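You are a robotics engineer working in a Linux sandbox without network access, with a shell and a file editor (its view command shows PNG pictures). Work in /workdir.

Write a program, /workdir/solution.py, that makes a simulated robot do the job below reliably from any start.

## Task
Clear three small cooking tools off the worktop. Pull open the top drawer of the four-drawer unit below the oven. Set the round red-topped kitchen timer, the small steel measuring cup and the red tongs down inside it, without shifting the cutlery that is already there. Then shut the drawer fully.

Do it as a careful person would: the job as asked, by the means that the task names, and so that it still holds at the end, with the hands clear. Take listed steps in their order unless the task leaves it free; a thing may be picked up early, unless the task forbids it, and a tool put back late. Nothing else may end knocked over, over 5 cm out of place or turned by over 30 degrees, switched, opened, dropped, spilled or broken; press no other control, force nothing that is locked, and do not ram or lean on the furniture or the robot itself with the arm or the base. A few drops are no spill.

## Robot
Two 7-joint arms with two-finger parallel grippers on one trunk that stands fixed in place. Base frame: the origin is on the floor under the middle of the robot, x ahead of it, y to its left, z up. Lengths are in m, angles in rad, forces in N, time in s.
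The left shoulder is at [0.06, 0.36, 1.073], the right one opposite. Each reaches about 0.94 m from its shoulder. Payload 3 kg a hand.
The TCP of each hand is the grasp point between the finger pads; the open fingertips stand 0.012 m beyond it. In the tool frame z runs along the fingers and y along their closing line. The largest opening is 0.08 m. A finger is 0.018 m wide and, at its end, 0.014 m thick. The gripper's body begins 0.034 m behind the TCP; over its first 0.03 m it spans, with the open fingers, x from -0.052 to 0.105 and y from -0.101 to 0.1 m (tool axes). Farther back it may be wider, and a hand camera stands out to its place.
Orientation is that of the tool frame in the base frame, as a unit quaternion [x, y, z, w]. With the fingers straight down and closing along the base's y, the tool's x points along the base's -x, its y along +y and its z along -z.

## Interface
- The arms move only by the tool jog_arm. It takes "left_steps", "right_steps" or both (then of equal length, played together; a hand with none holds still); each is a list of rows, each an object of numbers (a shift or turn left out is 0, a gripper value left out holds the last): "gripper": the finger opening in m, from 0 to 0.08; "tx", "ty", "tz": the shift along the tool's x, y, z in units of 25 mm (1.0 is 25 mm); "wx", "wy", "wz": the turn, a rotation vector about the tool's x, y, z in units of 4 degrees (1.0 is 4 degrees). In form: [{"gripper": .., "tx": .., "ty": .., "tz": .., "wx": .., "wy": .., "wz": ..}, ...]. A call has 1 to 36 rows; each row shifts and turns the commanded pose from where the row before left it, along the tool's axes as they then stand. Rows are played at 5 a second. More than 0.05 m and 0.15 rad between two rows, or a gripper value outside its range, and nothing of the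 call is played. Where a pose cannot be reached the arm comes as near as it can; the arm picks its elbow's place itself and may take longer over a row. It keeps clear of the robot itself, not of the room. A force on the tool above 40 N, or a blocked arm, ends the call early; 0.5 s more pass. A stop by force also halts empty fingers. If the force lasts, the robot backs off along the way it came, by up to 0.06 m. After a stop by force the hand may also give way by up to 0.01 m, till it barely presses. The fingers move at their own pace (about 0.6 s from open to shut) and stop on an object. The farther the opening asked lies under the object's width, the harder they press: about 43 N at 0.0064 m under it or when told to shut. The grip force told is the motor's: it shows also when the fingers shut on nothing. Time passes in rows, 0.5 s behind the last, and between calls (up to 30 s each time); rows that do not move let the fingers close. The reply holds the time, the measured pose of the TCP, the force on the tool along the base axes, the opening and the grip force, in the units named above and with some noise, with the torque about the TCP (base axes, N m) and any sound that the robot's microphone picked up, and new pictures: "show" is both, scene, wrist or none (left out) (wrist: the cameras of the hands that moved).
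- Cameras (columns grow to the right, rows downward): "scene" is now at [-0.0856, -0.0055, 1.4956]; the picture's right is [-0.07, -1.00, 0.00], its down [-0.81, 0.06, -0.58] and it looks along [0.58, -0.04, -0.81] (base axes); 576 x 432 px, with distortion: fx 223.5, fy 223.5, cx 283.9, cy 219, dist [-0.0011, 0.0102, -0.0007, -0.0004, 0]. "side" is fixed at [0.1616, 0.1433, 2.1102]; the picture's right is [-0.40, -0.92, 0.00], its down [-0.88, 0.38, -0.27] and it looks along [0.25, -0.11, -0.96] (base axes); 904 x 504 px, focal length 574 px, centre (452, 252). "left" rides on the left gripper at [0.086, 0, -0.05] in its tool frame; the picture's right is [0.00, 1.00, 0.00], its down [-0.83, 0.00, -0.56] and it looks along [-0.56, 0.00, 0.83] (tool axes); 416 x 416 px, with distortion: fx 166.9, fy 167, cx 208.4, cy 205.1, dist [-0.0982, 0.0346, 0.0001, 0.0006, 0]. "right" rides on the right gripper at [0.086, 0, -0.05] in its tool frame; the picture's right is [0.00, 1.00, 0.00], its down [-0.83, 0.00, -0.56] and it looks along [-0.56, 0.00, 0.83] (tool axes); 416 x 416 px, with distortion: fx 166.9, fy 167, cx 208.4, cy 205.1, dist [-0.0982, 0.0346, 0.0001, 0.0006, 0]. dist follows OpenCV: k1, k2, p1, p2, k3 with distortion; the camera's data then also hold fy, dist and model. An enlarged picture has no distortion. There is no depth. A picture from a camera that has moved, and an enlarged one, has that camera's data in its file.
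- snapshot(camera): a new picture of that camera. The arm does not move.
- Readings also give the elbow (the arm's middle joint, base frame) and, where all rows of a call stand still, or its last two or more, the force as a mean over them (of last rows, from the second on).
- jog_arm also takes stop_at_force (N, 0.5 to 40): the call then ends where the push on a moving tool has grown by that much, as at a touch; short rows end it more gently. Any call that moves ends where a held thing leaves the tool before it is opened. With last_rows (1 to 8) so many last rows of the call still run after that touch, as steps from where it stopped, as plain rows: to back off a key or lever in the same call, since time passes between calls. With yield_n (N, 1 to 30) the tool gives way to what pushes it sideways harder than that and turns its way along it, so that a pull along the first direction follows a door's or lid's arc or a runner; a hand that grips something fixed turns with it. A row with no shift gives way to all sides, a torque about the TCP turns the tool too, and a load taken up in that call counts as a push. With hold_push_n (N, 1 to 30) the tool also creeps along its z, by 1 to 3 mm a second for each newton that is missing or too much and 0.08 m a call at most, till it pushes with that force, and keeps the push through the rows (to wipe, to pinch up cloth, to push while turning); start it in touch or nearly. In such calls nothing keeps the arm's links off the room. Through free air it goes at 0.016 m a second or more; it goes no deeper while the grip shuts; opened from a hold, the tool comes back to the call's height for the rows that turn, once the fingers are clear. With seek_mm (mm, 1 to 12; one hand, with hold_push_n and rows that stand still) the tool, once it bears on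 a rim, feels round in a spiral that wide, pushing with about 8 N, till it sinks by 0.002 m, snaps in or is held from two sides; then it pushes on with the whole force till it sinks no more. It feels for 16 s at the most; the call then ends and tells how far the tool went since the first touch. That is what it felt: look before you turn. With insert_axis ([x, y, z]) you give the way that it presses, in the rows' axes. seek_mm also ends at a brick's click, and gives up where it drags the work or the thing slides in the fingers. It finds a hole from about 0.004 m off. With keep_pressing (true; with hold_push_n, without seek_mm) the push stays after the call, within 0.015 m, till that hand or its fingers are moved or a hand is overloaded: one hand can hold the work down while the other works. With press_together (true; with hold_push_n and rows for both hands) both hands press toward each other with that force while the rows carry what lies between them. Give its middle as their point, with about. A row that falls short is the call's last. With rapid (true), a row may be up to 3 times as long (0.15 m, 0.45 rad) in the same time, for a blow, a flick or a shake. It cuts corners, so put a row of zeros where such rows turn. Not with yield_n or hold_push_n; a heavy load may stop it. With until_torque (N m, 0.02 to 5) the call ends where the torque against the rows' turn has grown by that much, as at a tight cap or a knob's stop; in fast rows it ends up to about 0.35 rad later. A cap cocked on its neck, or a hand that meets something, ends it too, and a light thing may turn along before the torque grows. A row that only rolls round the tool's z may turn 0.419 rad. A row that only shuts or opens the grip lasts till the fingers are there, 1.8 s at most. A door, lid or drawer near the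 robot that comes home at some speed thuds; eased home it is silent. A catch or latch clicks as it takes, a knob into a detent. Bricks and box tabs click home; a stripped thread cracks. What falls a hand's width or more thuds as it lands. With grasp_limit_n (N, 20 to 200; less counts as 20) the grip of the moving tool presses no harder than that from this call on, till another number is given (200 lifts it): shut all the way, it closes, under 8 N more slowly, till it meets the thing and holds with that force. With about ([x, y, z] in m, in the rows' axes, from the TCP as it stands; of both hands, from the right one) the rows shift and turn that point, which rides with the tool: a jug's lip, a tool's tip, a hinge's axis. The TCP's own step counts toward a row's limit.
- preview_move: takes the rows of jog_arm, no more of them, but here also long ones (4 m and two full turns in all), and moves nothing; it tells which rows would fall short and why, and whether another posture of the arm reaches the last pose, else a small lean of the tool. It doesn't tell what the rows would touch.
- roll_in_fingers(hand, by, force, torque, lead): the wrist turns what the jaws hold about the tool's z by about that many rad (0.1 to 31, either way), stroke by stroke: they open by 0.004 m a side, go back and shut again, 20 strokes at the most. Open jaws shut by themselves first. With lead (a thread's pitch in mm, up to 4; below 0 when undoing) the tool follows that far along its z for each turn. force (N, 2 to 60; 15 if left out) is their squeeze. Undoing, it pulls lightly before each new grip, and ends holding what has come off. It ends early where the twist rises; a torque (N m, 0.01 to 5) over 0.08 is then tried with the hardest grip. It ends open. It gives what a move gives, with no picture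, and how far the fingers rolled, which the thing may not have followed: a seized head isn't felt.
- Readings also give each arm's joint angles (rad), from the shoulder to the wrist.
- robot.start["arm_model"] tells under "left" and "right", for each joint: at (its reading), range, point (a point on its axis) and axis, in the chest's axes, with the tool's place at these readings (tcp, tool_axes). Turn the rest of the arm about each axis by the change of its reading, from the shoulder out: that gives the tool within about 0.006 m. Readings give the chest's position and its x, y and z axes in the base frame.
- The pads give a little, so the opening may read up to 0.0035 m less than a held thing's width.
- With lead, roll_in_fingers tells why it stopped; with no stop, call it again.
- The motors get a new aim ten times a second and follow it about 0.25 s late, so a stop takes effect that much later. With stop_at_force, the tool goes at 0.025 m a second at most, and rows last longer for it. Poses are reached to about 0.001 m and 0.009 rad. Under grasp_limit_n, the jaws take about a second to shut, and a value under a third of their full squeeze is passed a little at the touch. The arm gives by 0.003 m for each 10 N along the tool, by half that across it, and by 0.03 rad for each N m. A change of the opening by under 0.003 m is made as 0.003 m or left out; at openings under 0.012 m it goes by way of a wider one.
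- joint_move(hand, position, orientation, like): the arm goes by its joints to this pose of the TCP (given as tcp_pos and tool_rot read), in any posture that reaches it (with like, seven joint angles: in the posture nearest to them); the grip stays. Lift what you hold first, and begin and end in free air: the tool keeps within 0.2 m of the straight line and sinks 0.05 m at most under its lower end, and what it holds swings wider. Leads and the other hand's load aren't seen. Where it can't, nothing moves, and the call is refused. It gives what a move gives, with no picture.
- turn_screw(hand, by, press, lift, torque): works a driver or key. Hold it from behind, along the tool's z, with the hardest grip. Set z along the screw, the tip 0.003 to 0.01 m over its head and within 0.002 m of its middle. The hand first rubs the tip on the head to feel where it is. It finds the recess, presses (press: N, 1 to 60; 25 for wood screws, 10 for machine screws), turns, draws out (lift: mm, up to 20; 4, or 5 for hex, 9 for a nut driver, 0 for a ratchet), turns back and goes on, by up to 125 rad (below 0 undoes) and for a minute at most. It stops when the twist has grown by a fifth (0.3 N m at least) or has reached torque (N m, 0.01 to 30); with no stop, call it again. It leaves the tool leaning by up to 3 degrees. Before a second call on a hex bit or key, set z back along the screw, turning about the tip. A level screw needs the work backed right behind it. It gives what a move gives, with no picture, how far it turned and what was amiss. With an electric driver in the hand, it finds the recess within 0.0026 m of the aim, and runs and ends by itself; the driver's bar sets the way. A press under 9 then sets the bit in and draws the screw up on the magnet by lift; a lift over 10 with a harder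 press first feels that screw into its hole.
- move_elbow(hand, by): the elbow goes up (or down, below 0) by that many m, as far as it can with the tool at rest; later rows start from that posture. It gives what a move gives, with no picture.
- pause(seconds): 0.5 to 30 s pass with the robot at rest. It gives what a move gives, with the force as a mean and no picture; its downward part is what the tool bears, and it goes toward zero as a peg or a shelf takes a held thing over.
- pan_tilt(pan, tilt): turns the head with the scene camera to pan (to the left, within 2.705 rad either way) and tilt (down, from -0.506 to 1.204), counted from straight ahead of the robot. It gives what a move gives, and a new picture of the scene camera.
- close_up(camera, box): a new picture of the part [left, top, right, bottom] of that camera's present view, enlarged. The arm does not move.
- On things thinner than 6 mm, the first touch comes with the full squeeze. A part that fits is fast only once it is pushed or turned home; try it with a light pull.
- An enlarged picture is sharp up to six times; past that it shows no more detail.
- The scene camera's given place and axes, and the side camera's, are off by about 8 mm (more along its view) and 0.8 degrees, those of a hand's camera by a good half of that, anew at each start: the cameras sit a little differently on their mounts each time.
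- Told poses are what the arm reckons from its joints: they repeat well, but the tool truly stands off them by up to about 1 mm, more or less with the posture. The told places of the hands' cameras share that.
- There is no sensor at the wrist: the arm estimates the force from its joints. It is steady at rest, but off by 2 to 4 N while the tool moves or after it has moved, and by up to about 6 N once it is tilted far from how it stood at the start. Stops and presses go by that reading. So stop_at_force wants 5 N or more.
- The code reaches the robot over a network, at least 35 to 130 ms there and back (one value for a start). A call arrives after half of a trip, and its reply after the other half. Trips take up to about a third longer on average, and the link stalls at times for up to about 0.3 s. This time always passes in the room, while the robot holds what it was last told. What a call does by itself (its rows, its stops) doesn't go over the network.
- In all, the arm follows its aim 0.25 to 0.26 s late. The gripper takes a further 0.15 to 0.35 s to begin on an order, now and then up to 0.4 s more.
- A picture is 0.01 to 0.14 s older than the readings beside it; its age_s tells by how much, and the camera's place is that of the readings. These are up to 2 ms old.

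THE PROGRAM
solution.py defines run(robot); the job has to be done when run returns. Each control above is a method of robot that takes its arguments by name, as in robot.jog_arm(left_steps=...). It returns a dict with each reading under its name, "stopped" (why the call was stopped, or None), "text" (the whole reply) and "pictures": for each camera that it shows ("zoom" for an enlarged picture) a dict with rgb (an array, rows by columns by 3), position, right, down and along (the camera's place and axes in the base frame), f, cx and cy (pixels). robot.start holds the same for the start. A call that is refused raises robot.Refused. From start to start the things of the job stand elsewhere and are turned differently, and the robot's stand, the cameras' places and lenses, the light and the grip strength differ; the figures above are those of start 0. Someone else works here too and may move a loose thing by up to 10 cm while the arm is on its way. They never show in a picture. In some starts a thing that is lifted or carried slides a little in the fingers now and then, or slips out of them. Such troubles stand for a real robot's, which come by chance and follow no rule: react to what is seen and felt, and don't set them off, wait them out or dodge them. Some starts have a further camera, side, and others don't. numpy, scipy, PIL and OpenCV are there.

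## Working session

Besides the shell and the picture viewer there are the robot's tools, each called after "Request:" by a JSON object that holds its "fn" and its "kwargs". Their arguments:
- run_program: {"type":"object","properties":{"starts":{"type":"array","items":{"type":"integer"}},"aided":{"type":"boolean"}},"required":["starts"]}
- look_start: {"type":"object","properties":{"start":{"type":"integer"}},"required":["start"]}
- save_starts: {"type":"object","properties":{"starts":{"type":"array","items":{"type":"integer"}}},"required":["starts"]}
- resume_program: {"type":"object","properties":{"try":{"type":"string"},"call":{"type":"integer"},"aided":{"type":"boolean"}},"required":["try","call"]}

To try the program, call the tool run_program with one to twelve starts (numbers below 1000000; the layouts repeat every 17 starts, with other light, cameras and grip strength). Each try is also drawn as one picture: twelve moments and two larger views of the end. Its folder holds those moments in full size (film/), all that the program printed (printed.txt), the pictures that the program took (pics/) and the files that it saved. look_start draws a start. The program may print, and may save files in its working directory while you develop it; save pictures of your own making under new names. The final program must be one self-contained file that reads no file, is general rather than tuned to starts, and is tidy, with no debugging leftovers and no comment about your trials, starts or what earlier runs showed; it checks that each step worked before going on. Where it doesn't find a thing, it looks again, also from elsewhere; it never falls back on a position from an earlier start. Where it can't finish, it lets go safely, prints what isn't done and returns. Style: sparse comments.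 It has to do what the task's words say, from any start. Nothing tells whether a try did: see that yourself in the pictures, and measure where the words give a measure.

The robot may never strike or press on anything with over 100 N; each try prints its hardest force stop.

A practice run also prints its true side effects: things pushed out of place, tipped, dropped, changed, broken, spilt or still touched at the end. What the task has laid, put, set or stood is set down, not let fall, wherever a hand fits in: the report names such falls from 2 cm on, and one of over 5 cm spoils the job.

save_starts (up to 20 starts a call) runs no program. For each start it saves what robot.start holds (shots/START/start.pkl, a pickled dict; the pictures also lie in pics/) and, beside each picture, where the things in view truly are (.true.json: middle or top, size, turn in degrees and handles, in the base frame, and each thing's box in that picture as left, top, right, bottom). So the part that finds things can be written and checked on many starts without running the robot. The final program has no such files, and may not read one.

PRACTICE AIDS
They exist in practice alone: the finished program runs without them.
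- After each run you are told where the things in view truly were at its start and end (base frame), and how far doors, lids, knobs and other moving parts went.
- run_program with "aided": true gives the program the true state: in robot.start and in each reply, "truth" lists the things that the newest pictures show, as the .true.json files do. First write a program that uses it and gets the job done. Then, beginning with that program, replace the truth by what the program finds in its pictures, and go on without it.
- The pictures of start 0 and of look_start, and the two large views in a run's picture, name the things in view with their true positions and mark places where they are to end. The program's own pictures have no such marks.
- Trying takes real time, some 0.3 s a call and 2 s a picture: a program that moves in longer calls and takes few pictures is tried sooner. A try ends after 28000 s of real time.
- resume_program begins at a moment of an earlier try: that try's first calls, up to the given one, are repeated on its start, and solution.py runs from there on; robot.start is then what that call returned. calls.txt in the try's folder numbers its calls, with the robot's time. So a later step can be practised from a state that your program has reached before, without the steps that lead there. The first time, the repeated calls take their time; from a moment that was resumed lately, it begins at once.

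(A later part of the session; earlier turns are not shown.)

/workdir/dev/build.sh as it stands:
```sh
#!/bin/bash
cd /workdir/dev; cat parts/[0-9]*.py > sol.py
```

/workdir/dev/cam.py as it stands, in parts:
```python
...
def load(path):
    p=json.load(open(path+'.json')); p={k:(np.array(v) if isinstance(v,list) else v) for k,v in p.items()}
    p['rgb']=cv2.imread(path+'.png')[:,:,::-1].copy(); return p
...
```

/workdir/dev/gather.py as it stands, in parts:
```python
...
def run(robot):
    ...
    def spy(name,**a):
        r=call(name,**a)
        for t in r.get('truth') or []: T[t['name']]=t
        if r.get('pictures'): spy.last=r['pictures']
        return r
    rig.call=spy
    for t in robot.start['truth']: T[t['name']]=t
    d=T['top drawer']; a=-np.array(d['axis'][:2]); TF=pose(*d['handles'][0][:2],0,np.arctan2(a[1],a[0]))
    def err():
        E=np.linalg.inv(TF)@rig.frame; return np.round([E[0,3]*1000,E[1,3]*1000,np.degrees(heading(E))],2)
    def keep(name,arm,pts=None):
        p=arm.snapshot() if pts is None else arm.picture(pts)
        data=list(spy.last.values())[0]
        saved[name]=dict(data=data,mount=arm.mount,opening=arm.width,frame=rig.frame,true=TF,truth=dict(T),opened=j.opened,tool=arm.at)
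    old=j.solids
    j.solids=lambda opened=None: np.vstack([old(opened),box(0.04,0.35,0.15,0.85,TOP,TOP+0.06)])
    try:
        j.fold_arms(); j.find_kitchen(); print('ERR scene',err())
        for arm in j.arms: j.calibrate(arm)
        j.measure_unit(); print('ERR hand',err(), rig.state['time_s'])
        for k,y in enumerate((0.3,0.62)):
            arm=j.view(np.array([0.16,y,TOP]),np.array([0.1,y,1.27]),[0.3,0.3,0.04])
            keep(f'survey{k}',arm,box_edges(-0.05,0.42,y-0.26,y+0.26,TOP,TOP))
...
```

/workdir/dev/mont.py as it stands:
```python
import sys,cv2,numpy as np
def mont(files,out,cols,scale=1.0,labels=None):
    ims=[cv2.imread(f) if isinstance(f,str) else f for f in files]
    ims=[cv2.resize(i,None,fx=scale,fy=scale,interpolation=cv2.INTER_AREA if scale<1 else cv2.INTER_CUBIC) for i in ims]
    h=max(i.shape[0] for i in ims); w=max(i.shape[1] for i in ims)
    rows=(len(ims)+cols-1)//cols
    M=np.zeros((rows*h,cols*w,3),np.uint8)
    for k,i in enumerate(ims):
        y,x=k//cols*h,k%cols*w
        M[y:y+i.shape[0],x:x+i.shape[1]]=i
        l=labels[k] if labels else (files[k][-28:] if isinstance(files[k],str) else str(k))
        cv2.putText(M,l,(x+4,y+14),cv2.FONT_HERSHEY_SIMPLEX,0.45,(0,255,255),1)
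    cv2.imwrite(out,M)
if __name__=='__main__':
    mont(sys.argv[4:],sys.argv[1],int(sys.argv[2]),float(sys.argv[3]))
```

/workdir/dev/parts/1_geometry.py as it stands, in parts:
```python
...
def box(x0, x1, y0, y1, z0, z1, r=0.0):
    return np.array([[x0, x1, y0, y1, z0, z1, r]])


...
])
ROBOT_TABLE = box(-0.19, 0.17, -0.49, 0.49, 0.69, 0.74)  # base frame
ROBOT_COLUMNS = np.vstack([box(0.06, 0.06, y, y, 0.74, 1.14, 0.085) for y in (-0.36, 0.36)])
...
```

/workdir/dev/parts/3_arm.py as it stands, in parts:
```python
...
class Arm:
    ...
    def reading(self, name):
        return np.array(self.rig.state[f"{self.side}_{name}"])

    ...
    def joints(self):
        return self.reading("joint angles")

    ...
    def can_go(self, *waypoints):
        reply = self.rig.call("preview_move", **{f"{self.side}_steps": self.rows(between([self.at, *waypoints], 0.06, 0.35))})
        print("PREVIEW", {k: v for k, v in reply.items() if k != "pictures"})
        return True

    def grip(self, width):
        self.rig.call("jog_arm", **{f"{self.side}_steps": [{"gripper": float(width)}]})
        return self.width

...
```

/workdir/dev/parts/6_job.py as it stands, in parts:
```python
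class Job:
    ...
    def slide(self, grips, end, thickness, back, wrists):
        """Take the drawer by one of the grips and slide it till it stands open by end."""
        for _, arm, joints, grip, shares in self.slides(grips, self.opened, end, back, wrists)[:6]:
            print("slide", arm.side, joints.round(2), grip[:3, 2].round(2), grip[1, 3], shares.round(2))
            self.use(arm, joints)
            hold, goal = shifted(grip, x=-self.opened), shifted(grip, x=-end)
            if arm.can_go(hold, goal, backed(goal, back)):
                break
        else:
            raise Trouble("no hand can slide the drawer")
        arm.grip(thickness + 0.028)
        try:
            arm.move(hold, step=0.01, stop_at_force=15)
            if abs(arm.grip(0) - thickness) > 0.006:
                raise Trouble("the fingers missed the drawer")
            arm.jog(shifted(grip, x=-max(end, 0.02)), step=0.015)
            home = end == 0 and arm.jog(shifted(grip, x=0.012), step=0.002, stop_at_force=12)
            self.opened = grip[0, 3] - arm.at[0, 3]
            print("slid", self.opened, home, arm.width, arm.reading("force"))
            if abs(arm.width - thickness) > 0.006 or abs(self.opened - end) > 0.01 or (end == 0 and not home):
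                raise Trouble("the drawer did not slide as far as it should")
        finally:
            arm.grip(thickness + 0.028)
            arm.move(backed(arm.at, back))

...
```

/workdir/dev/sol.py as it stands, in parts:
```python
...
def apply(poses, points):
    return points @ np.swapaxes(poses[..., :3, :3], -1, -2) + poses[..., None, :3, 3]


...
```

```bash
cd /workdir; cut -c1-200 runs/007_start6/printed.txt; cat > dev/show.py <<'E'
import sys,pickle,cv2,numpy as np
sys.path.insert(0,'/workdir/dev'); from mont import mont
S=pickle.load(open(sys.argv[1]+'/saved.pkl','rb'))
mont([np.ascontiguousarray(v['data']['rgb'][...,::-1]) for v in S.values()],'/workdir/dev/m1.png',4,1.0,list(S))
E
python3 dev/show.py runs/007_start6
```

```text
unit 0.9414083
ERR scene [-6.24 -9.48 -0.3 ]
mount left [ 8. -2.  5.] 0.77411795
mount right [ 0.  -2.5 -3.5] 0.90968317
edge 0.35694247 bars 0.78831655
ERR hand [-3.4   1.76 -0.06] 29.1
t 44.2
slide left [ 0.91  0.81 -0.07  1.93 -1.35  1.46  1.15] [ 0.99  0.09 -0.14] 0.0 [1.9  1.52 1.3  2.69]
PREVIEW {'stopped': None, 'text': 'every row is in reach', 'every row is in reach': '', 'truth': [{'name': 'top drawer', 'centre': [0.761, 0.316, 0.779], 'handles': [[0.588, 0.143, 0.797]], 'moves': '
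slid 0.1693436127258211 False 0.0117 [ 4.6  1.1 -4.1]
slide left [ 0.67  0.18 -0.06  2.27  0.02  0.69 -0.19] [ 0.  0. -1.] 0.0 [1.61 1.64 1.34 4.09]
PREVIEW {'stopped': None, 'text': 'every row is in reach', 'every row is in reach': '', 'truth': [{'name': 'top drawer', 'centre': [0.642, 0.197, 0.779], 'handles': [[0.469, 0.024, 0.797]], 'moves': '
slid 0.3125208280649984 False 0.018 [1.2 1.8 0.2]
t 78.2
slide left [ 0.95  0.17 -0.07  2.3   0.02  0.68  0.08] [ 0.  0. -1.] 0.0 [1.61 1.64 1.34 4.08]
PREVIEW {'stopped': None, 'text': 'every row is in reach', 'every row is in reach': '', 'truth': [{'name': 'top drawer', 'centre': [0.539, 0.093, 0.779], 'handles': [[0.366, -0.08, 0.797]], 'moves': '
slid 0.17053344097782824 False 0.018 [-4.  -0.3  2.1]
slide left [ 1.21  0.87 -0.05  1.79 -1.07  1.63  1.11] [ 0.99  0.09 -0.14] 0.0 [1.9  1.52 1.38 2.68]
PREVIEW {'stopped': None, 'text': 'every row is in reach', 'every row is in reach': '', 'truth': [{'name': 'top drawer', 'centre': [0.639, 0.194, 0.779], 'handles': [[0.466, 0.021, 0.797]], 'moves': '
slid -0.002766371480720342 True 0.0117 [ 0.3  1.5 -4.6]
t 123.2
```

View /workdir/dev/m1.png

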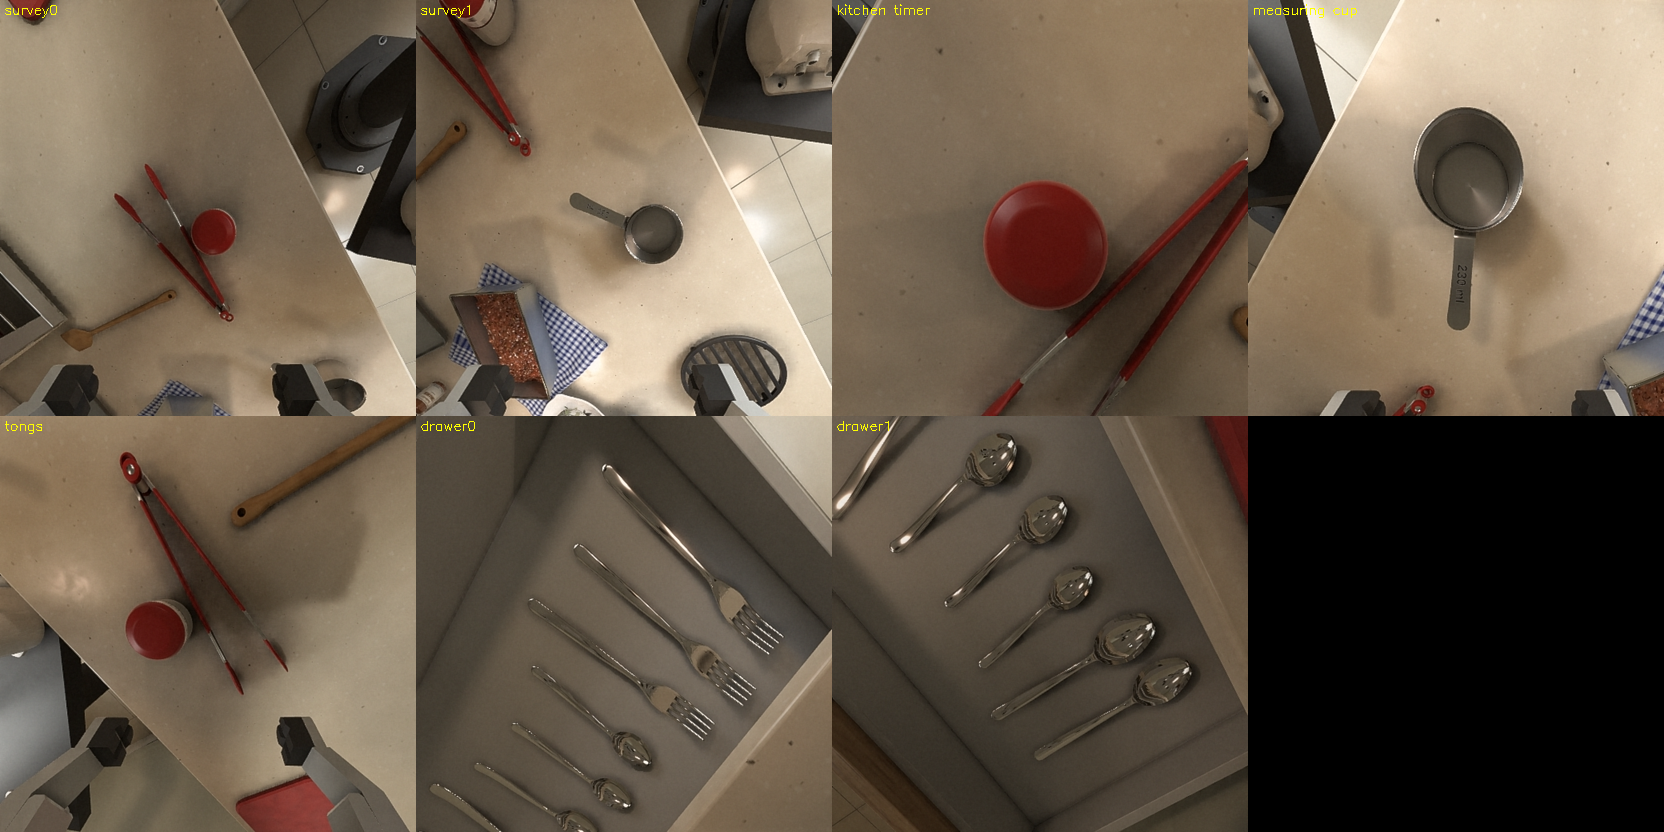

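View /workdir/runs/007_start6/film.png

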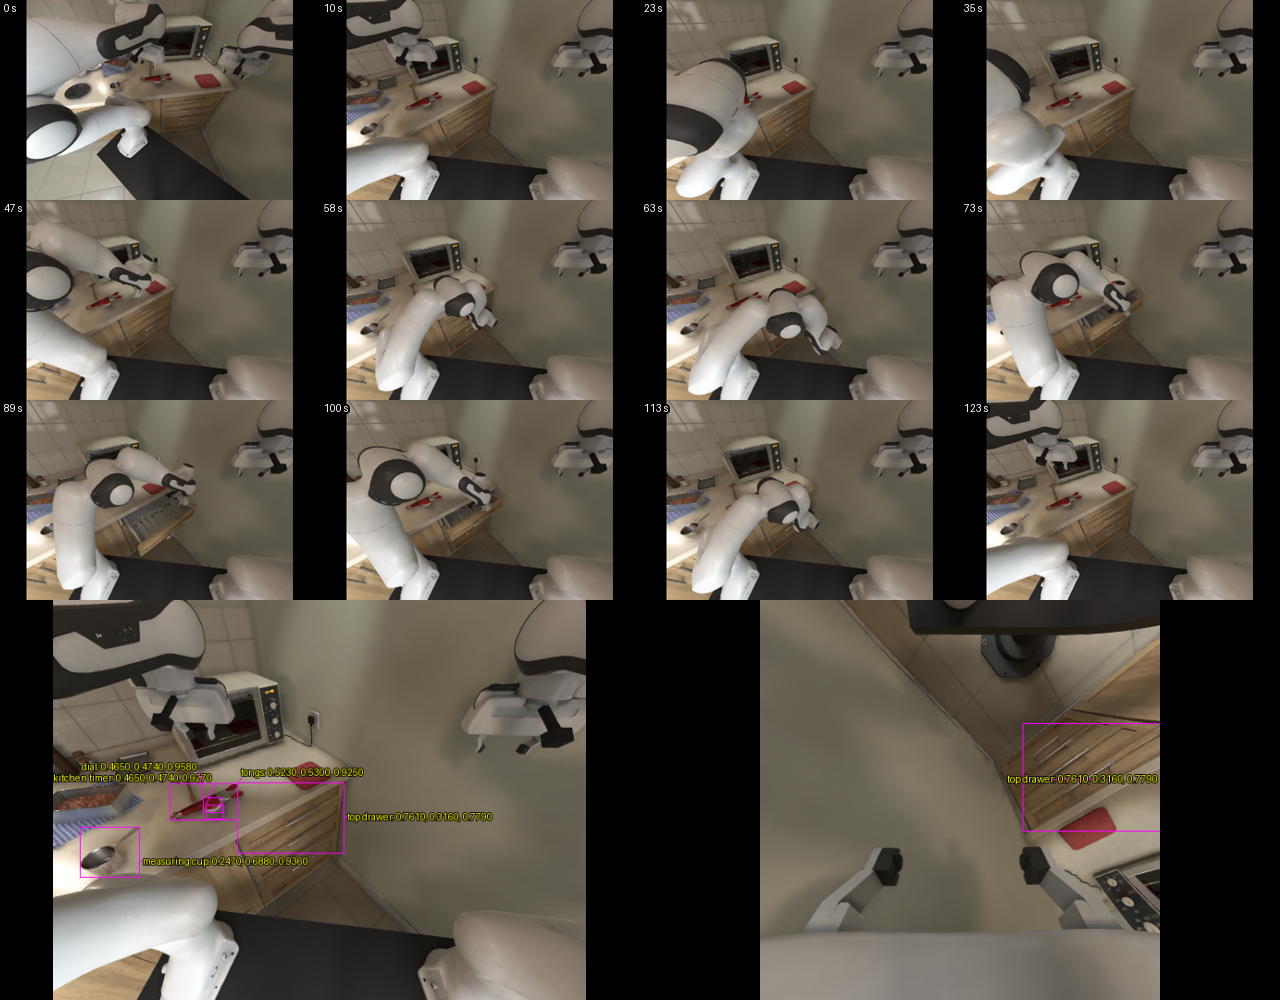

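```bash
cd /workdir; sed -n 44,62p runs/007_start6/calls.txt | cut -c1-150
cat > solution.py <<'E'
def run(robot):
    s=robot.start
    print(s['left_tcp_pos'],s['left_tool_rot'],s['left_gripper_width'])
    import numpy as np
    from scipy.spatial.transform import Rotation as R
    d=R.from_quat(s['left_tool_rot']).inv().apply([-0.7071,-0.7071,0])*0.004/0.025
    r=robot.jog_arm(left_steps=[dict(tx=d[0],ty=d[1],tz=d[2])]*30,stop_at_force=10)
    print(r['stopped'],r['left_tcp_pos'],r['left_force'],[t['now'] for t in r['truth'] if t['name']=='top drawer'])
    r=robot.pan_tilt(pan=0.5,tilt=1.2)
    robot.close_up(camera='scene',box=[200,100,460,300])
E
```

```text
44 56.5 s jog_arm
45 57.7 s jog_arm
46 60.7 s jog_arm
47 61.9 s jog_arm
48 62.9 s jog_arm
49 64.8 s joint_move
50 66.5 s joint_move
51 67.8 s joint_move
52 67.9 s preview_move
53 68.9 s jog_arm
54 71.8 s jog_arm
55 73.2 s jog_arm
56 75.8 s jog_arm
57 77.0 s jog_arm
58 78.2 s jog_arm
59 81.1 s joint_move
60 81.2 s snapshot
61 81.3 s close_up
62 84.0 s joint_move
```

Request:
{"fn": "resume_program", "kwargs": {"try": "007_start6", "call": 56, "aided": true}}

```text
start 6: the program ran to its end; ended at 80 s after 3 calls; force stops 0; side effects: drawers drawer4 is still touched; picture: runs/008_start6/film.png
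truly, at the start (base frame, m): top drawer middle [0.761, 0.316, 0.779], slid to 0.0 (shut 0.0, open 0.475); kitchen timer middle [0.465, 0.474, 0.927], turned -48.0 degrees; measuring cup middle [0.247, 0.688, 0.936], turned -13.0 degrees; tongs middle [0.523, 0.53, 0.925], turned -45.0 degrees; dial middle [0.465, 0.474, 0.958], turned to 0.0 degrees (shut 0.0, open 355.0); pot holder middle [0.757, 0.142, 0.916]
truly, at the end (base frame, m): top drawer middle [0.517, 0.072, 0.779], slid to 0.3452 (shut 0.0, open 0.475); kitchen timer middle [0.465, 0.474, 0.927], turned -48.0 degrees; top drawer inside top [0.564, 0.119, 0.76], turned -45.0 degrees; measuring cup middle [0.247, 0.688, 0.936], turned -13.0 degrees; tongs middle [0.523, 0.53, 0.925], turned -45.0 degrees; teaspoon middle [0.463, 0.078, 0.767], turned 42.0 degrees; teaspoon middle [0.51, 0.045, 0.767], turned 45.0 degrees; teaspoon middle [0.543, -0.002, 0.767], turned 48.0 degrees; fork middle [0.424, 0.117, 0.771], turned 48.0 degrees; spoon middle [0.582, -0.041, 0.769], turned 42.0 degrees; fork middle [0.391, 0.164, 0.771], turned 45.0 degrees; spoon middle [0.629, -0.074, 0.769], turned 45.0 degrees; fork middle [0.345, 0.196, 0.771], turned 42.0 degrees; pot holder middle [0.757, 0.142, 0.916]
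truly, parts that move: top drawer slides from 0 (shut) to 475 (open) mm: 0 at the start, 0 to 345.2 on the way, 345.2 at the end; dial turns from 0 (shut) to 355 (open) degrees: 0 at the start, 0 to 0 on the way, 0 at the end; oven door turns from 0 (shut) to 88 (open) degrees: 0 at the start, 0 to 0 on the way, 0 at the end; second drawer slides from 0 (shut) to 475 (open) mm: 0 at the start, 0 to 0 on the way, 0 at the end; third drawer slides from 0 (shut) to 475 (open) mm: 0 at the start, 0 to 0 on the way, 0 at the end
[0.3967, -0.045, 0.8574] [0.384, 0.924, 0.0, -0.001] 0.018
stopped in row 10 (left hand): the force on the tool changed by as much as was asked; the commanded pose now lies on the row's line, as far along as the tool got [0.3753, -0.0661, 0.8573] [-0.9, 2.1, 1.3] [0.3452]
```

```bash
cd /workdir; python3 - <<'E'
import pickle
S=pickle.load(open('runs/007_start6/saved.pkl','rb'))
print(S['drawer1']['truth'].get('top drawer inside'))
print(S['drawer1']['truth'].keys())
E
ls runs/008_start6/pics; python3 dev/mont.py dev/m1.png 2 1.3 runs/008_start6/pics/*zoom.png runs/008_start6/film/$(ls runs/008_start6/film | tail -1)
```

```text
{'name': 'top drawer inside', 'top': [0.586, 0.14, 0.76], 'size': [0.511, 0.486], 'yaw': -45.0}
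dict_keys(['top drawer', 'kitchen timer', 'measuring cup', 'tongs', 'dial', 'pot holder', 'trivet', 'loaf tin', 'meatloaf mix', 'wooden spatula', 'oven door', 'checked tea towel', 'second drawer', 'third drawer', 'top drawer inside', 'fork', 'teaspoon', 'spoon', 'worktop oven plug'])
072_scene.json
072_scene.png
073_zoom.json
073_zoom.png
```

View /workdir/runs/008_start6/film.png

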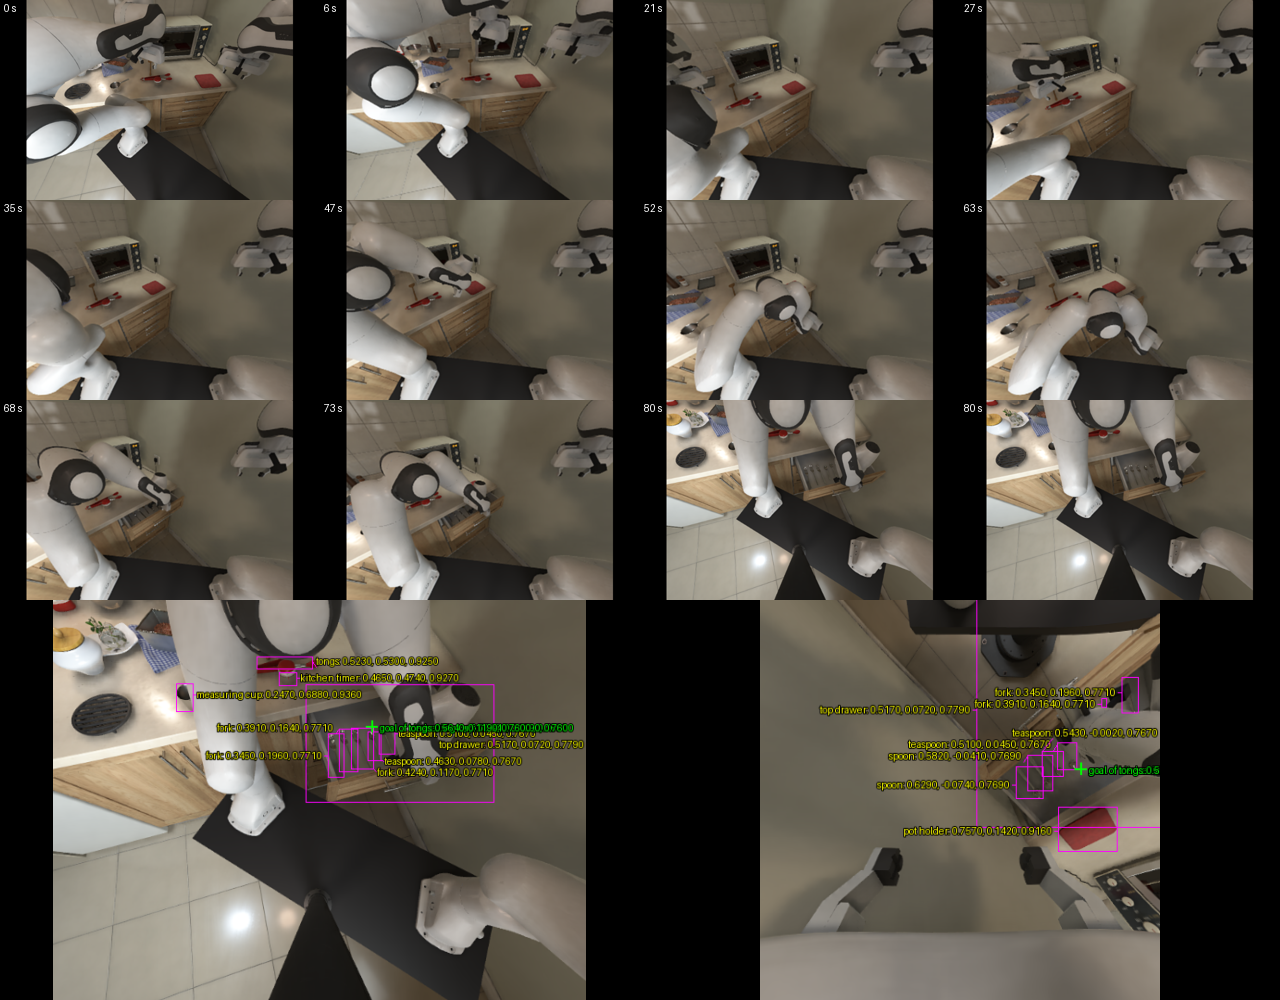

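```bash
cd /workdir/dev; python3 - <<'E'
s=open('parts/3_arm.py').read()
s=s.replace('''        print("PREVIEW", {k: v for k, v in reply.items() if k != "pictures"})
        return True''','''        if "every row is in reach" not in reply["text"]: print("PREVIEW", reply["text"])
        return "every row is in reach" in reply["text"]''')
open('parts/3_arm.py','w').write(s)
s=open('parts/1_geometry.py').read()
s=s.replace("box(-0.19, 0.17,","box(-0.19, 0.16,")
open('parts/1_geometry.py','w').write(s)
s=open('gather.py').read()
s=s.replace("        for t in r.get('truth') or []: T[t['name']]=t\n","        for t in r.get('truth') or []: T[t['name']]=t\n        if r.get('truth') and len(r['truth'])>=0: spy.all=r['truth']\n")
s=s.replace("opened=j.opened,tool","all=spy.all,opened=j.opened,tool")
s=s.replace("    old=j.solids","    import builtins\n    old=j.solids")
open('gather.py','w').write(s)
s=open('parts/6_job.py').read()
s=s.replace('''            print("slide", arm.side, joints.round(2), grip[:3, 2].round(2), grip[1, 3], shares.round(2))\n''','')
s=s.replace('''print("slid", self.opened, home, arm.width, arm.reading("force"))''','''print("slid", arm.side, round(self.opened, 4), home, arm.reading("force"))''')
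open('parts/6_job.py','w').write(s)
E
./build.sh; cd ..; cat > solution.py <<'E'
import sys; sys.path.insert(0,'/workdir/dev')
from gather import run
E
```

```text
(no output)
```

Request:
{"fn": "run_program", "kwargs": {"starts": [0,1,2,4,7,10,13,15], "aided": true}}

```text
start 0: the program ran to its end; ended at 45 s after 36 calls; force stops 0; side effects: none; picture: runs/009_start0/film.png
truly, at the start (base frame, m): top drawer middle [0.862, -0.215, 0.779], slid to 0.0 (shut 0.0, open 0.475); kitchen timer middle [0.652, -0.01, 0.927], turned 155.0 degrees; measuring cup middle [0.697, 0.371, 0.936], turned -166.0 degrees; tongs middle [0.843, -0.012, 0.925], turned -14.0 degrees; dial middle [0.652, -0.01, 0.958], turned to 0.0 degrees (shut 0.0, open 355.0); pot holder middle [0.735, -0.335, 0.916]
truly, at the end (base frame, m): top drawer middle [0.862, -0.215, 0.779], slid to 0.0 (shut 0.0, open 0.475); kitchen timer middle [0.652, -0.01, 0.927], turned 155.0 degrees; measuring cup middle [0.697, 0.371, 0.936], turned -166.0 degrees; tongs middle [0.843, -0.012, 0.925], turned -14.0 degrees; dial middle [0.652, -0.01, 0.958], turned to 0.0 degrees (shut 0.0, open 355.0); wooden spatula middle [1.04, 0.14, 0.916], turned -6.0 degrees; oven door middle [1.109, -0.122, 1.099], turned to 0.0 degrees (shut 0.0, open 88.0); pot holder middle [0.735, -0.335, 0.916]
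truly, parts that move: top drawer slides from 0 (shut) to 475 (open) mm: 0 at the start, 0 to 0 on the way, 0 at the end; dial turns from 0 (shut) to 355 (open) degrees: 0 at the start, 0 to 0 on the way, 0 at the end; oven door turns from 0 (shut) to 88 (open) degrees: 0 at the start, 0 to 0 on the way, 0 at the end
unit 0.95870984
ERR scene [ 0.99  2.01 -0.25]
mount left [ 1.   -3.75  2.  ] 0.88450956
mount right [ 1.25  0.25 -3.  ] 0.918241
edge 0.35003406 bars 0.73416823
ERR hand [-4.22 -2.41 -0.01] 28.1
t 44.3
Traceback (most recent call last):
  File "/workdir/dev/gather.py", line 38, in run
    j.slide_by_handle(AJAR); j.slide_by_front(j.widest())
    ~~~~~~~~~~~~~~~~~^^^^^^
  File "/workdir/dev/sol.py", line 682, in slide_by_handle
    self.slide(grips, end, 0.013, 0.05, (-2.0, 0.0, 2.0))
    ~~~~~~~~~~^^^^^^^^^^^^^^^^^^^^^^^^^^^^^^^^^^^^^^^^^^^
  File "/workdir/dev/sol.py", line 657, in slide
    self.use(arm, joints)
    ~~~~~~~~^^^^^^^^^^^^^
  File "/workdir/dev/sol.py", line 568, in use
    arm.travel(joints, self.solids())
    ~~~~~~~~~~^^^^^^^^^^^^^^^^^^^^^^^
  File "/workdir/dev/sol.py", line 530, in travel
    raise Trouble(f"no clear way for the {self.side} arm")
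sol.Trouble: no clear way for the left arm

start 1: the program ran to its end; ended at 118 s after 80 calls; force stops 0; side effects: none; picture: runs/009_start1/film.png
truly, at the start (base frame, m): top drawer middle [1.044, 0.104, 0.779], slid to 0.0 (shut 0.0, open 0.475); kitchen timer middle [0.555, 0.383, 0.927], turned 74.0 degrees; measuring cup middle [0.459, 0.585, 0.936], turned 83.0 degrees; tongs middle [0.768, 0.179, 0.925], turned -115.0 degrees; dial middle [0.555, 0.383, 0.958], turned to 0.0 degrees (shut 0.0, open 355.0)
truly, at the end (base frame, m): top drawer middle [0.923, -0.018, 0.779], slid to 0.172 (shut 0.0, open 0.475); kitchen timer middle [0.555, 0.383, 0.927], turned 74.0 degrees; top drawer inside top [0.969, 0.029, 0.76], turned -45.0 degrees; measuring cup middle [0.459, 0.585, 0.936], turned 83.0 degrees; tongs middle [0.768, 0.179, 0.925], turned -115.0 degrees; teaspoon middle [0.869, -0.012, 0.767], turned 42.0 degrees; teaspoon middle [0.916, -0.044, 0.767], turned 45.0 degrees; teaspoon middle [0.948, -0.091, 0.767], turned 48.0 degrees; fork middle [0.829, 0.028, 0.771], turned 48.0 degrees; pot holder middle [1.04, -0.07, 0.916]; spoon middle [0.988, -0.13, 0.769], turned 42.0 degrees; fork middle [0.797, 0.074, 0.771], turned 45.0 degrees; spoon middle [1.035, -0.163, 0.769], turned 45.0 degrees; fork middle [0.75, 0.107, 0.771], turned 42.0 degrees; dial middle [0.555, 0.383, 0.958], turned to 0.0 degrees (shut 0.0, open 355.0)
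truly, parts that move: top drawer slides from 0 (shut) to 475 (open) mm: 0 at the start, 0 to 467.8 on the way, 172 at the end; dial turns from 0 (shut) to 355 (open) degrees: 0 at the start, 0 to 0 on the way, 0 at the end; oven door turns from 0 (shut) to 88 (open) degrees: 0 at the start, 0 to 0 on the way, 0 at the end; second drawer slides from 0 (shut) to 475 (open) mm: 0 at the start, 0 to 0 on the way, 0 at the end; third drawer slides from 0 (shut) to 475 (open) mm: 0 at the start, 0 to 0 on the way, 0 at the end
unit 0.93047845
ERR scene [-24.14  15.11  -0.8 ]
mount left [1.75 3.   0.  ] 0.7932489
mount right [-2.   -2.25  5.  ] 0.9208323
edge 0.37768692 bars 0.80412996
ERR hand [-2.41 -1.25  0.01] 24.8
t 38.7
slid right 0.1696 False [2.9 0.9 2.8]
slid right 0.4662 False [2.9 5.5 2.2]
t 82.5
slid right 0.171 False [-2.1 -1.1  2.3]
Traceback (most recent call last):
  File "/workdir/dev/gather.py", line 44, in run
    j.slide_by_front(AJAR); j.slide_by_handle(0)
                            ~~~~~~~~~~~~~~~~~^^^
  File "/workdir/dev/sol.py", line 682, in slide_by_handle
    self.slide(grips, end, 0.013, 0.05, (-2.0, 0.0, 2.0))
    ~~~~~~~~~~^^^^^^^^^^^^^^^^^^^^^^^^^^^^^^^^^^^^^^^^^^^
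  File "/workdir/dev/sol.py", line 657, in slide
    self.use(arm, joints)
    ~~~~~~~~^^^^^^^^^^^^^
  File "/workdir/dev/sol.py", line 568, in use
    arm.travel(joints, self.solids())
    ~~~~~~~~~~^^^^^^^^^^^^^^^^^^^^^^^
  File "/workdir/dev/sol.py", line 530, in travel
    raise Trouble(f"no clear way for the {self.side} arm")
sol.Trouble: no clear way for the right arm

start 2: the program ran to its end; ended at 142 s after 94 calls; force stops 0; side effects: none; picture: runs/009_start2/film.png
truly, at the start (base frame, m): top drawer middle [0.973, 0.033, 0.779], slid to 0.0 (shut 0.0, open 0.475); kitchen timer middle [0.585, 0.404, 0.927], turned 96.0 degrees; measuring cup middle [0.577, 0.191, 0.936], turned -157.0 degrees; tongs middle [0.701, 0.107, 0.925], turned -148.0 degrees; dial middle [0.585, 0.404, 0.958], turned to 0.0 degrees (shut 0.0, open 355.0); wooden spatula middle [0.849, 0.41, 0.916], turned 39.0 degrees
truly, at the end (base frame, m): top drawer middle [0.973, 0.033, 0.779], slid to 0.0 (shut 0.0, open 0.475); kitchen timer middle [0.585, 0.404, 0.927], turned 96.0 degrees; measuring cup middle [0.577, 0.191, 0.936], turned -157.0 degrees; tongs middle [0.701, 0.107, 0.925], turned -148.0 degrees; dial middle [0.585, 0.404, 0.958], turned to 0.0 degrees (shut 0.0, open 355.0)
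truly, parts that move: top drawer slides from 0 (shut) to 475 (open) mm: 0 at the start, 0 to 465.1 on the way, 0 at the end; dial turns from 0 (shut) to 355 (open) degrees: 0 at the start, 0 to 0 on the way, 0 at the end; oven door turns from 0 (shut) to 88 (open) degrees: 0 at the start, 0 to 0 on the way, 0 at the end; second drawer slides from 0 (shut) to 475 (open) mm: 0 at the start, 0 to 0 on the way, 0 at the end; third drawer slides from 0 (shut) to 475 (open) mm: 0 at the start, 0 to 0 on the way, 0 at the end
unit 0.90253127
ERR scene [ 13.28 -17.03   0.35]
mount left [ 2.25 -0.5   5.  ] 0.91221476
mount right [-0.5 -4.  10. ] 0.9196221
edge 0.3652125 bars 0.80766314
ERR hand [ 1.21 -0.27  0.17] 26.0
t 39.9
slid right 0.1696 False [-4.3  3.3 -0.9]
slid right 0.4666 False [ 2.3  4.9 -1.3]
t 81.2
slid right 0.1717 False [-2.5 -3.   1. ]
slid right 0.0024 True [ 4.   0.3 -0.8]
t 142.4

start 4: the program ran to its end; ended at 131 s after 85 calls; force stops 0; side effects: none; picture: runs/009_start4/film.png
truly, at the start (base frame, m): top drawer middle [0.938, 0.281, 0.779], slid to 0.0 (shut 0.0, open 0.475); kitchen timer middle [0.445, 0.507, 0.927], turned 111.0 degrees; measuring cup middle [0.5, 0.703, 0.936], turned 166.0 degrees; tongs middle [0.602, 0.448, 0.925], turned 76.0 degrees; dial middle [0.445, 0.507, 0.958], turned to 0.0 degrees (shut 0.0, open 355.0)
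truly, at the end (base frame, m): top drawer middle [0.938, 0.281, 0.779], slid to -0.0 (shut 0.0, open 0.475); kitchen timer middle [0.445, 0.507, 0.927], turned 111.0 degrees; measuring cup middle [0.5, 0.703, 0.936], turned 166.0 degrees; tongs middle [0.602, 0.448, 0.925], turned 76.0 degrees; dial middle [0.445, 0.507, 0.958], turned to 0.0 degrees (shut 0.0, open 355.0)
truly, parts that move: top drawer slides from 0 (shut) to 475 (open) mm: 0 at the start, 0 to 470.8 on the way, -0 at the end; dial turns from 0 (shut) to 355 (open) degrees: 0 at the start, 0 to 0 on the way, 0 at the end; oven door turns from 0 (shut) to 88 (open) degrees: 0 at the start, 0 to 0 on the way, 0 at the end; second drawer slides from 0 (shut) to 475 (open) mm: 0 at the start, 0 to 0 on the way, 0 at the end; third drawer slides from 0 (shut) to 475 (open) mm: 0 at the start, 0 to 0 on the way, 0 at the end
unit 0.93663365
ERR scene [ 2.6   6.74 -0.5 ]
mount left [-1.75 -3.    1.  ] 0.8827863
mount right [-4.   -0.75 -5.  ] 0.91309696
edge 0.32592225 bars 0.7165805
ERR hand [-4.21 -0.02  0.01] 27.3
t 41.4
slid left 0.1685 False [ 5.3  0.7 -1. ]
slid left 0.4678 False [ 2.4  2.2 -0.7]
t 80.0
slid left 0.1721 False [ 1.3 -4.3 -0.4]
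slid left -0.003 True [ 0.7  1.2 -2.4]
t 131.1

start 7: the program ran to its end; ended at 150 s after 98 calls; force stops 0; side effects: none; picture: runs/009_start7/film.png
truly, at the start (base frame, m): top drawer middle [0.973, 0.174, 0.779], slid to 0.0 (shut 0.0, open 0.475); kitchen timer middle [0.644, 0.351, 0.927], turned -105.0 degrees; measuring cup middle [0.414, 0.538, 0.936], turned 45.0 degrees; tongs middle [0.753, 0.274, 0.925], turned 29.0 degrees; dial middle [0.644, 0.351, 0.958], turned to 0.0 degrees (shut 0.0, open 355.0)
truly, at the end (base frame, m): top drawer middle [0.973, 0.174, 0.779], slid to -0.0 (shut 0.0, open 0.475); kitchen timer middle [0.644, 0.351, 0.927], turned -105.0 degrees; measuring cup middle [0.414, 0.538, 0.936], turned 45.0 degrees; tongs middle [0.753, 0.274, 0.925], turned 29.0 degrees; dial middle [0.644, 0.351, 0.958], turned to 0.0 degrees (shut 0.0, open 355.0)
truly, parts that move: top drawer slides from 0 (shut) to 475 (open) mm: 0 at the start, 0 to 472.3 on the way, -0 at the end; dial turns from 0 (shut) to 355 (open) degrees: 0 at the start, 0 to 0 on the way, 0 at the end; oven door turns from 0 (shut) to 88 (open) degrees: 0 at the start, 0 to 0 on the way, 0 at the end; second drawer slides from 0 (shut) to 475 (open) mm: 0 at the start, 0 to 0 on the way, 0 at the end; third drawer slides from 0 (shut) to 475 (open) mm: 0 at the start, 0 to 0 on the way, 0 at the end
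unit 0.93586344
ERR scene [ 11.72 -11.     0.5 ]
mount left [ 2.5 -4.5  6. ] 0.86921775
mount right [-2.75 -6.75  4.  ] 0.89332855
edge 0.39141393 bars 0.7829062
ERR hand [-3.97 -1.93  0.04] 25.3
t 39.9
slid right 0.1685 False [1.  8.  2.4]
slid right 0.4681 False [6.4 0.5 2.3]
t 85.5
slid right 0.1703 False [-3.7 -0.7  2.8]
slid right -0.004 True [-3.2  2.9  1.9]
t 150.3

start 10: the program ran to its end; ended at 125 s after 85 calls; force stops 0; side effects: none; picture: runs/009_start10/film.png
truly, at the start (base frame, m): top drawer middle [0.832, 0.175, 0.779], slid to 0.0 (shut 0.0, open 0.475); kitchen timer middle [0.558, 0.39, 0.927], turned 143.0 degrees; measuring cup middle [0.459, 0.514, 0.936], turned 123.0 degrees; tongs middle [0.639, 0.313, 0.925], turned 53.0 degrees; dial middle [0.558, 0.39, 0.958], turned to 0.0 degrees (shut 0.0, open 355.0); pot holder middle [0.827, 0.0, 0.916]; wooden spatula middle [0.707, 0.552, 0.916], turned 39.0 degrees; oven door middle [0.941, 0.415, 1.099], turned to 0.0 degrees (shut 0.0, open 88.0)
truly, at the end (base frame, m): top drawer middle [0.832, 0.175, 0.779], slid to 0.0 (shut 0.0, open 0.475); kitchen timer middle [0.558, 0.39, 0.927], turned 143.0 degrees; measuring cup middle [0.459, 0.514, 0.936], turned 123.0 degrees; tongs middle [0.639, 0.313, 0.925], turned 53.0 degrees; dial middle [0.558, 0.39, 0.958], turned to 0.0 degrees (shut 0.0, open 355.0)
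truly, parts that move: top drawer slides from 0 (shut) to 475 (open) mm: 0 at the start, 0 to 434.9 on the way, 0 at the end; dial turns from 0 (shut) to 355 (open) degrees: 0 at the start, 0 to 0 on the way, 0 at the end; oven door turns from 0 (shut) to 88 (open) degrees: 0 at the start, 0 to 0 on the way, 0 at the end; second drawer slides from 0 (shut) to 475 (open) mm: 0 at the start, 0 to 0 on the way, 0 at the end; third drawer slides from 0 (shut) to 475 (open) mm: 0 at the start, 0 to 0 on the way, 0 at the end
unit 0.8815387
ERR scene [-14.47   2.38   0.6 ]
mount left [-9.5   1.25 -4.5 ] 0.8603132
mount right [-0.5  -0.25  9.5 ] 0.94039893
edge 0.2909181 bars 0.7122848
ERR hand [-3.99 -3.15  0.01] 24.9
t 36.8
slid left 0.1687 False [ 4.  -3.2  3.3]
slid left 0.433 False [1.7 1.9 0.7]
t 71.8
slid left 0.1714 False [ 1.9 -4.7  0.3]
slid left -0.002 True [-5.   0.3  2.1]
t 124.9

start 13: the program ran to its end; ended at 158 s after 104 calls; force stops 0; side effects: none; picture: runs/009_start13/film.png
truly, at the start (base frame, m): top drawer middle [1.012, -0.265, 0.779], slid to 0.0 (shut 0.0, open 0.475); kitchen timer middle [0.96, 0.156, 0.927], turned -165.0 degrees; measuring cup middle [0.935, 0.431, 0.936], turned -82.0 degrees; tongs middle [0.887, -0.049, 0.925], turned 10.0 degrees; dial middle [0.96, 0.156, 0.958], turned to 0.0 degrees (shut 0.0, open 355.0)
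truly, at the end (base frame, m): top drawer middle [1.012, -0.265, 0.779], slid to 0.0 (shut 0.0, open 0.475); kitchen timer middle [0.96, 0.156, 0.927], turned -165.0 degrees; measuring cup middle [0.935, 0.431, 0.936], turned -82.0 degrees; tongs middle [0.887, -0.049, 0.925], turned 10.0 degrees
truly, parts that move: top drawer slides from 0 (shut) to 475 (open) mm: 0 at the start, 0 to 472.5 on the way, 0 at the end; dial turns from 0 (shut) to 355 (open) degrees: 0 at the start, 0 to 0 on the way, 0 at the end; second drawer slides from 0 (shut) to 475 (open) mm: 0 at the start, 0 to 0 on the way, 0 at the end; third drawer slides from 0 (shut) to 475 (open) mm: 0 at the start, 0 to 0 on the way, 0 at the end
unit 0.9609363
ERR scene [-14.6    9.18   1.05]
mount left [ 1.   -4.75 -0.5 ] 0.84153736
mount right [ 5.5  4.  -1. ] 0.8957654
edge 0.34275776 bars 0.7578473
ERR hand [-5.34 -1.13  0.03] 25.1
t 41.5
slid right 0.1689 False [ 3.9 -0.9  0.5]
slid left 0.4677 False [ 2.6  1.9 -1.1]
t 91.3
slid left 0.1709 False [-3.3  2.5  0.5]
slid right -0.0048 True [-2.4 -0.6  1. ]
t 157.9

start 15: the program ran to its end; ended at 114 s after 79 calls; force stops 0; side effects: none; picture: runs/009_start15/film.png
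truly, at the start (base frame, m): top drawer middle [1.044, 0.104, 0.779], slid to 0.0 (shut 0.0, open 0.475); kitchen timer middle [0.612, 0.291, 0.927], turned 93.0 degrees; measuring cup middle [0.454, 0.537, 0.936], turned 118.0 degrees; tongs middle [0.736, 0.365, 0.925], turned -53.0 degrees; dial middle [0.612, 0.291, 0.958], turned to 0.0 degrees (shut 0.0, open 355.0)
truly, at the end (base frame, m): top drawer middle [0.922, -0.018, 0.779], slid to 0.1725 (shut 0.0, open 0.475); kitchen timer middle [0.612, 0.291, 0.927], turned 93.0 degrees; top drawer inside top [0.969, 0.029, 0.76], turned -45.0 degrees; measuring cup middle [0.454, 0.537, 0.936], turned 118.0 degrees; tongs middle [0.736, 0.365, 0.925], turned -53.0 degrees; teaspoon middle [0.869, -0.012, 0.767], turned 42.0 degrees; teaspoon middle [0.915, -0.045, 0.767], turned 45.0 degrees; teaspoon middle [0.948, -0.092, 0.767], turned 48.0 degrees; fork middle [0.829, 0.027, 0.771], turned 48.0 degrees; pot holder middle [1.039, -0.071, 0.916]; spoon middle [0.987, -0.131, 0.769], turned 42.0 degrees; fork middle [0.796, 0.074, 0.771], turned 45.0 degrees; spoon middle [1.034, -0.164, 0.769], turned 45.0 degrees; fork middle [0.75, 0.106, 0.771], turned 42.0 degrees; dial middle [0.612, 0.291, 0.958], turned to 0.0 degrees (shut 0.0, open 355.0)
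truly, parts that move: top drawer slides from 0 (shut) to 475 (open) mm: 0 at the start, 0 to 469.7 on the way, 172.5 at the end; dial turns from 0 (shut) to 355 (open) degrees: 0 at the start, 0 to 0 on the way, 0 at the end; oven door turns from 0 (shut) to 88 (open) degrees: 0 at the start, 0 to 0 on the way, 0 at the end; second drawer slides from 0 (shut) to 475 (open) mm: 0 at the start, 0 to 0 on the way, 0 at the end; third drawer slides from 0 (shut) to 475 (open) mm: 0 at the start, 0 to 0 on the way, 0 at the end
unit 0.8782559
ERR scene [5.81 1.57 0.45]
mount left [-1.75 -1.    2.  ] 0.86314917
mount right [-4.5   1.75 -2.5 ] 0.9103159
edge 0.36061814 bars 0.8062498
ERR hand [-3.44 -0.16  0.02] 25.1
t 40.2
slid right 0.1701 False [7.7 1.3 1.3]
slid right 0.4674 False [0.7 4.  1.3]
t 81.5
slid right 0.1703 False [-2.5 -5.1  1.9]
Traceback (most recent call last):
  File "/workdir/dev/gather.py", line 44, in run
    j.slide_by_front(AJAR); j.slide_by_handle(0)
                            ~~~~~~~~~~~~~~~~~^^^
  File "/workdir/dev/sol.py", line 682, in slide_by_handle
    self.slide(grips, end, 0.013, 0.05, (-2.0, 0.0, 2.0))
    ~~~~~~~~~~^^^^^^^^^^^^^^^^^^^^^^^^^^^^^^^^^^^^^^^^^^^
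  File "/workdir/dev/sol.py", line 657, in slide
    self.use(arm, joints)
    ~~~~~~~~^^^^^^^^^^^^^
  File "/workdir/dev/sol.py", line 568, in use
    arm.travel(joints, self.solids())
    ~~~~~~~~~~^^^^^^^^^^^^^^^^^^^^^^^
  File "/workdir/dev/sol.py", line 530, in travel
    raise Trouble(f"no clear way for the {self.side} arm")
sol.Trouble: no clear way for the right arm
```

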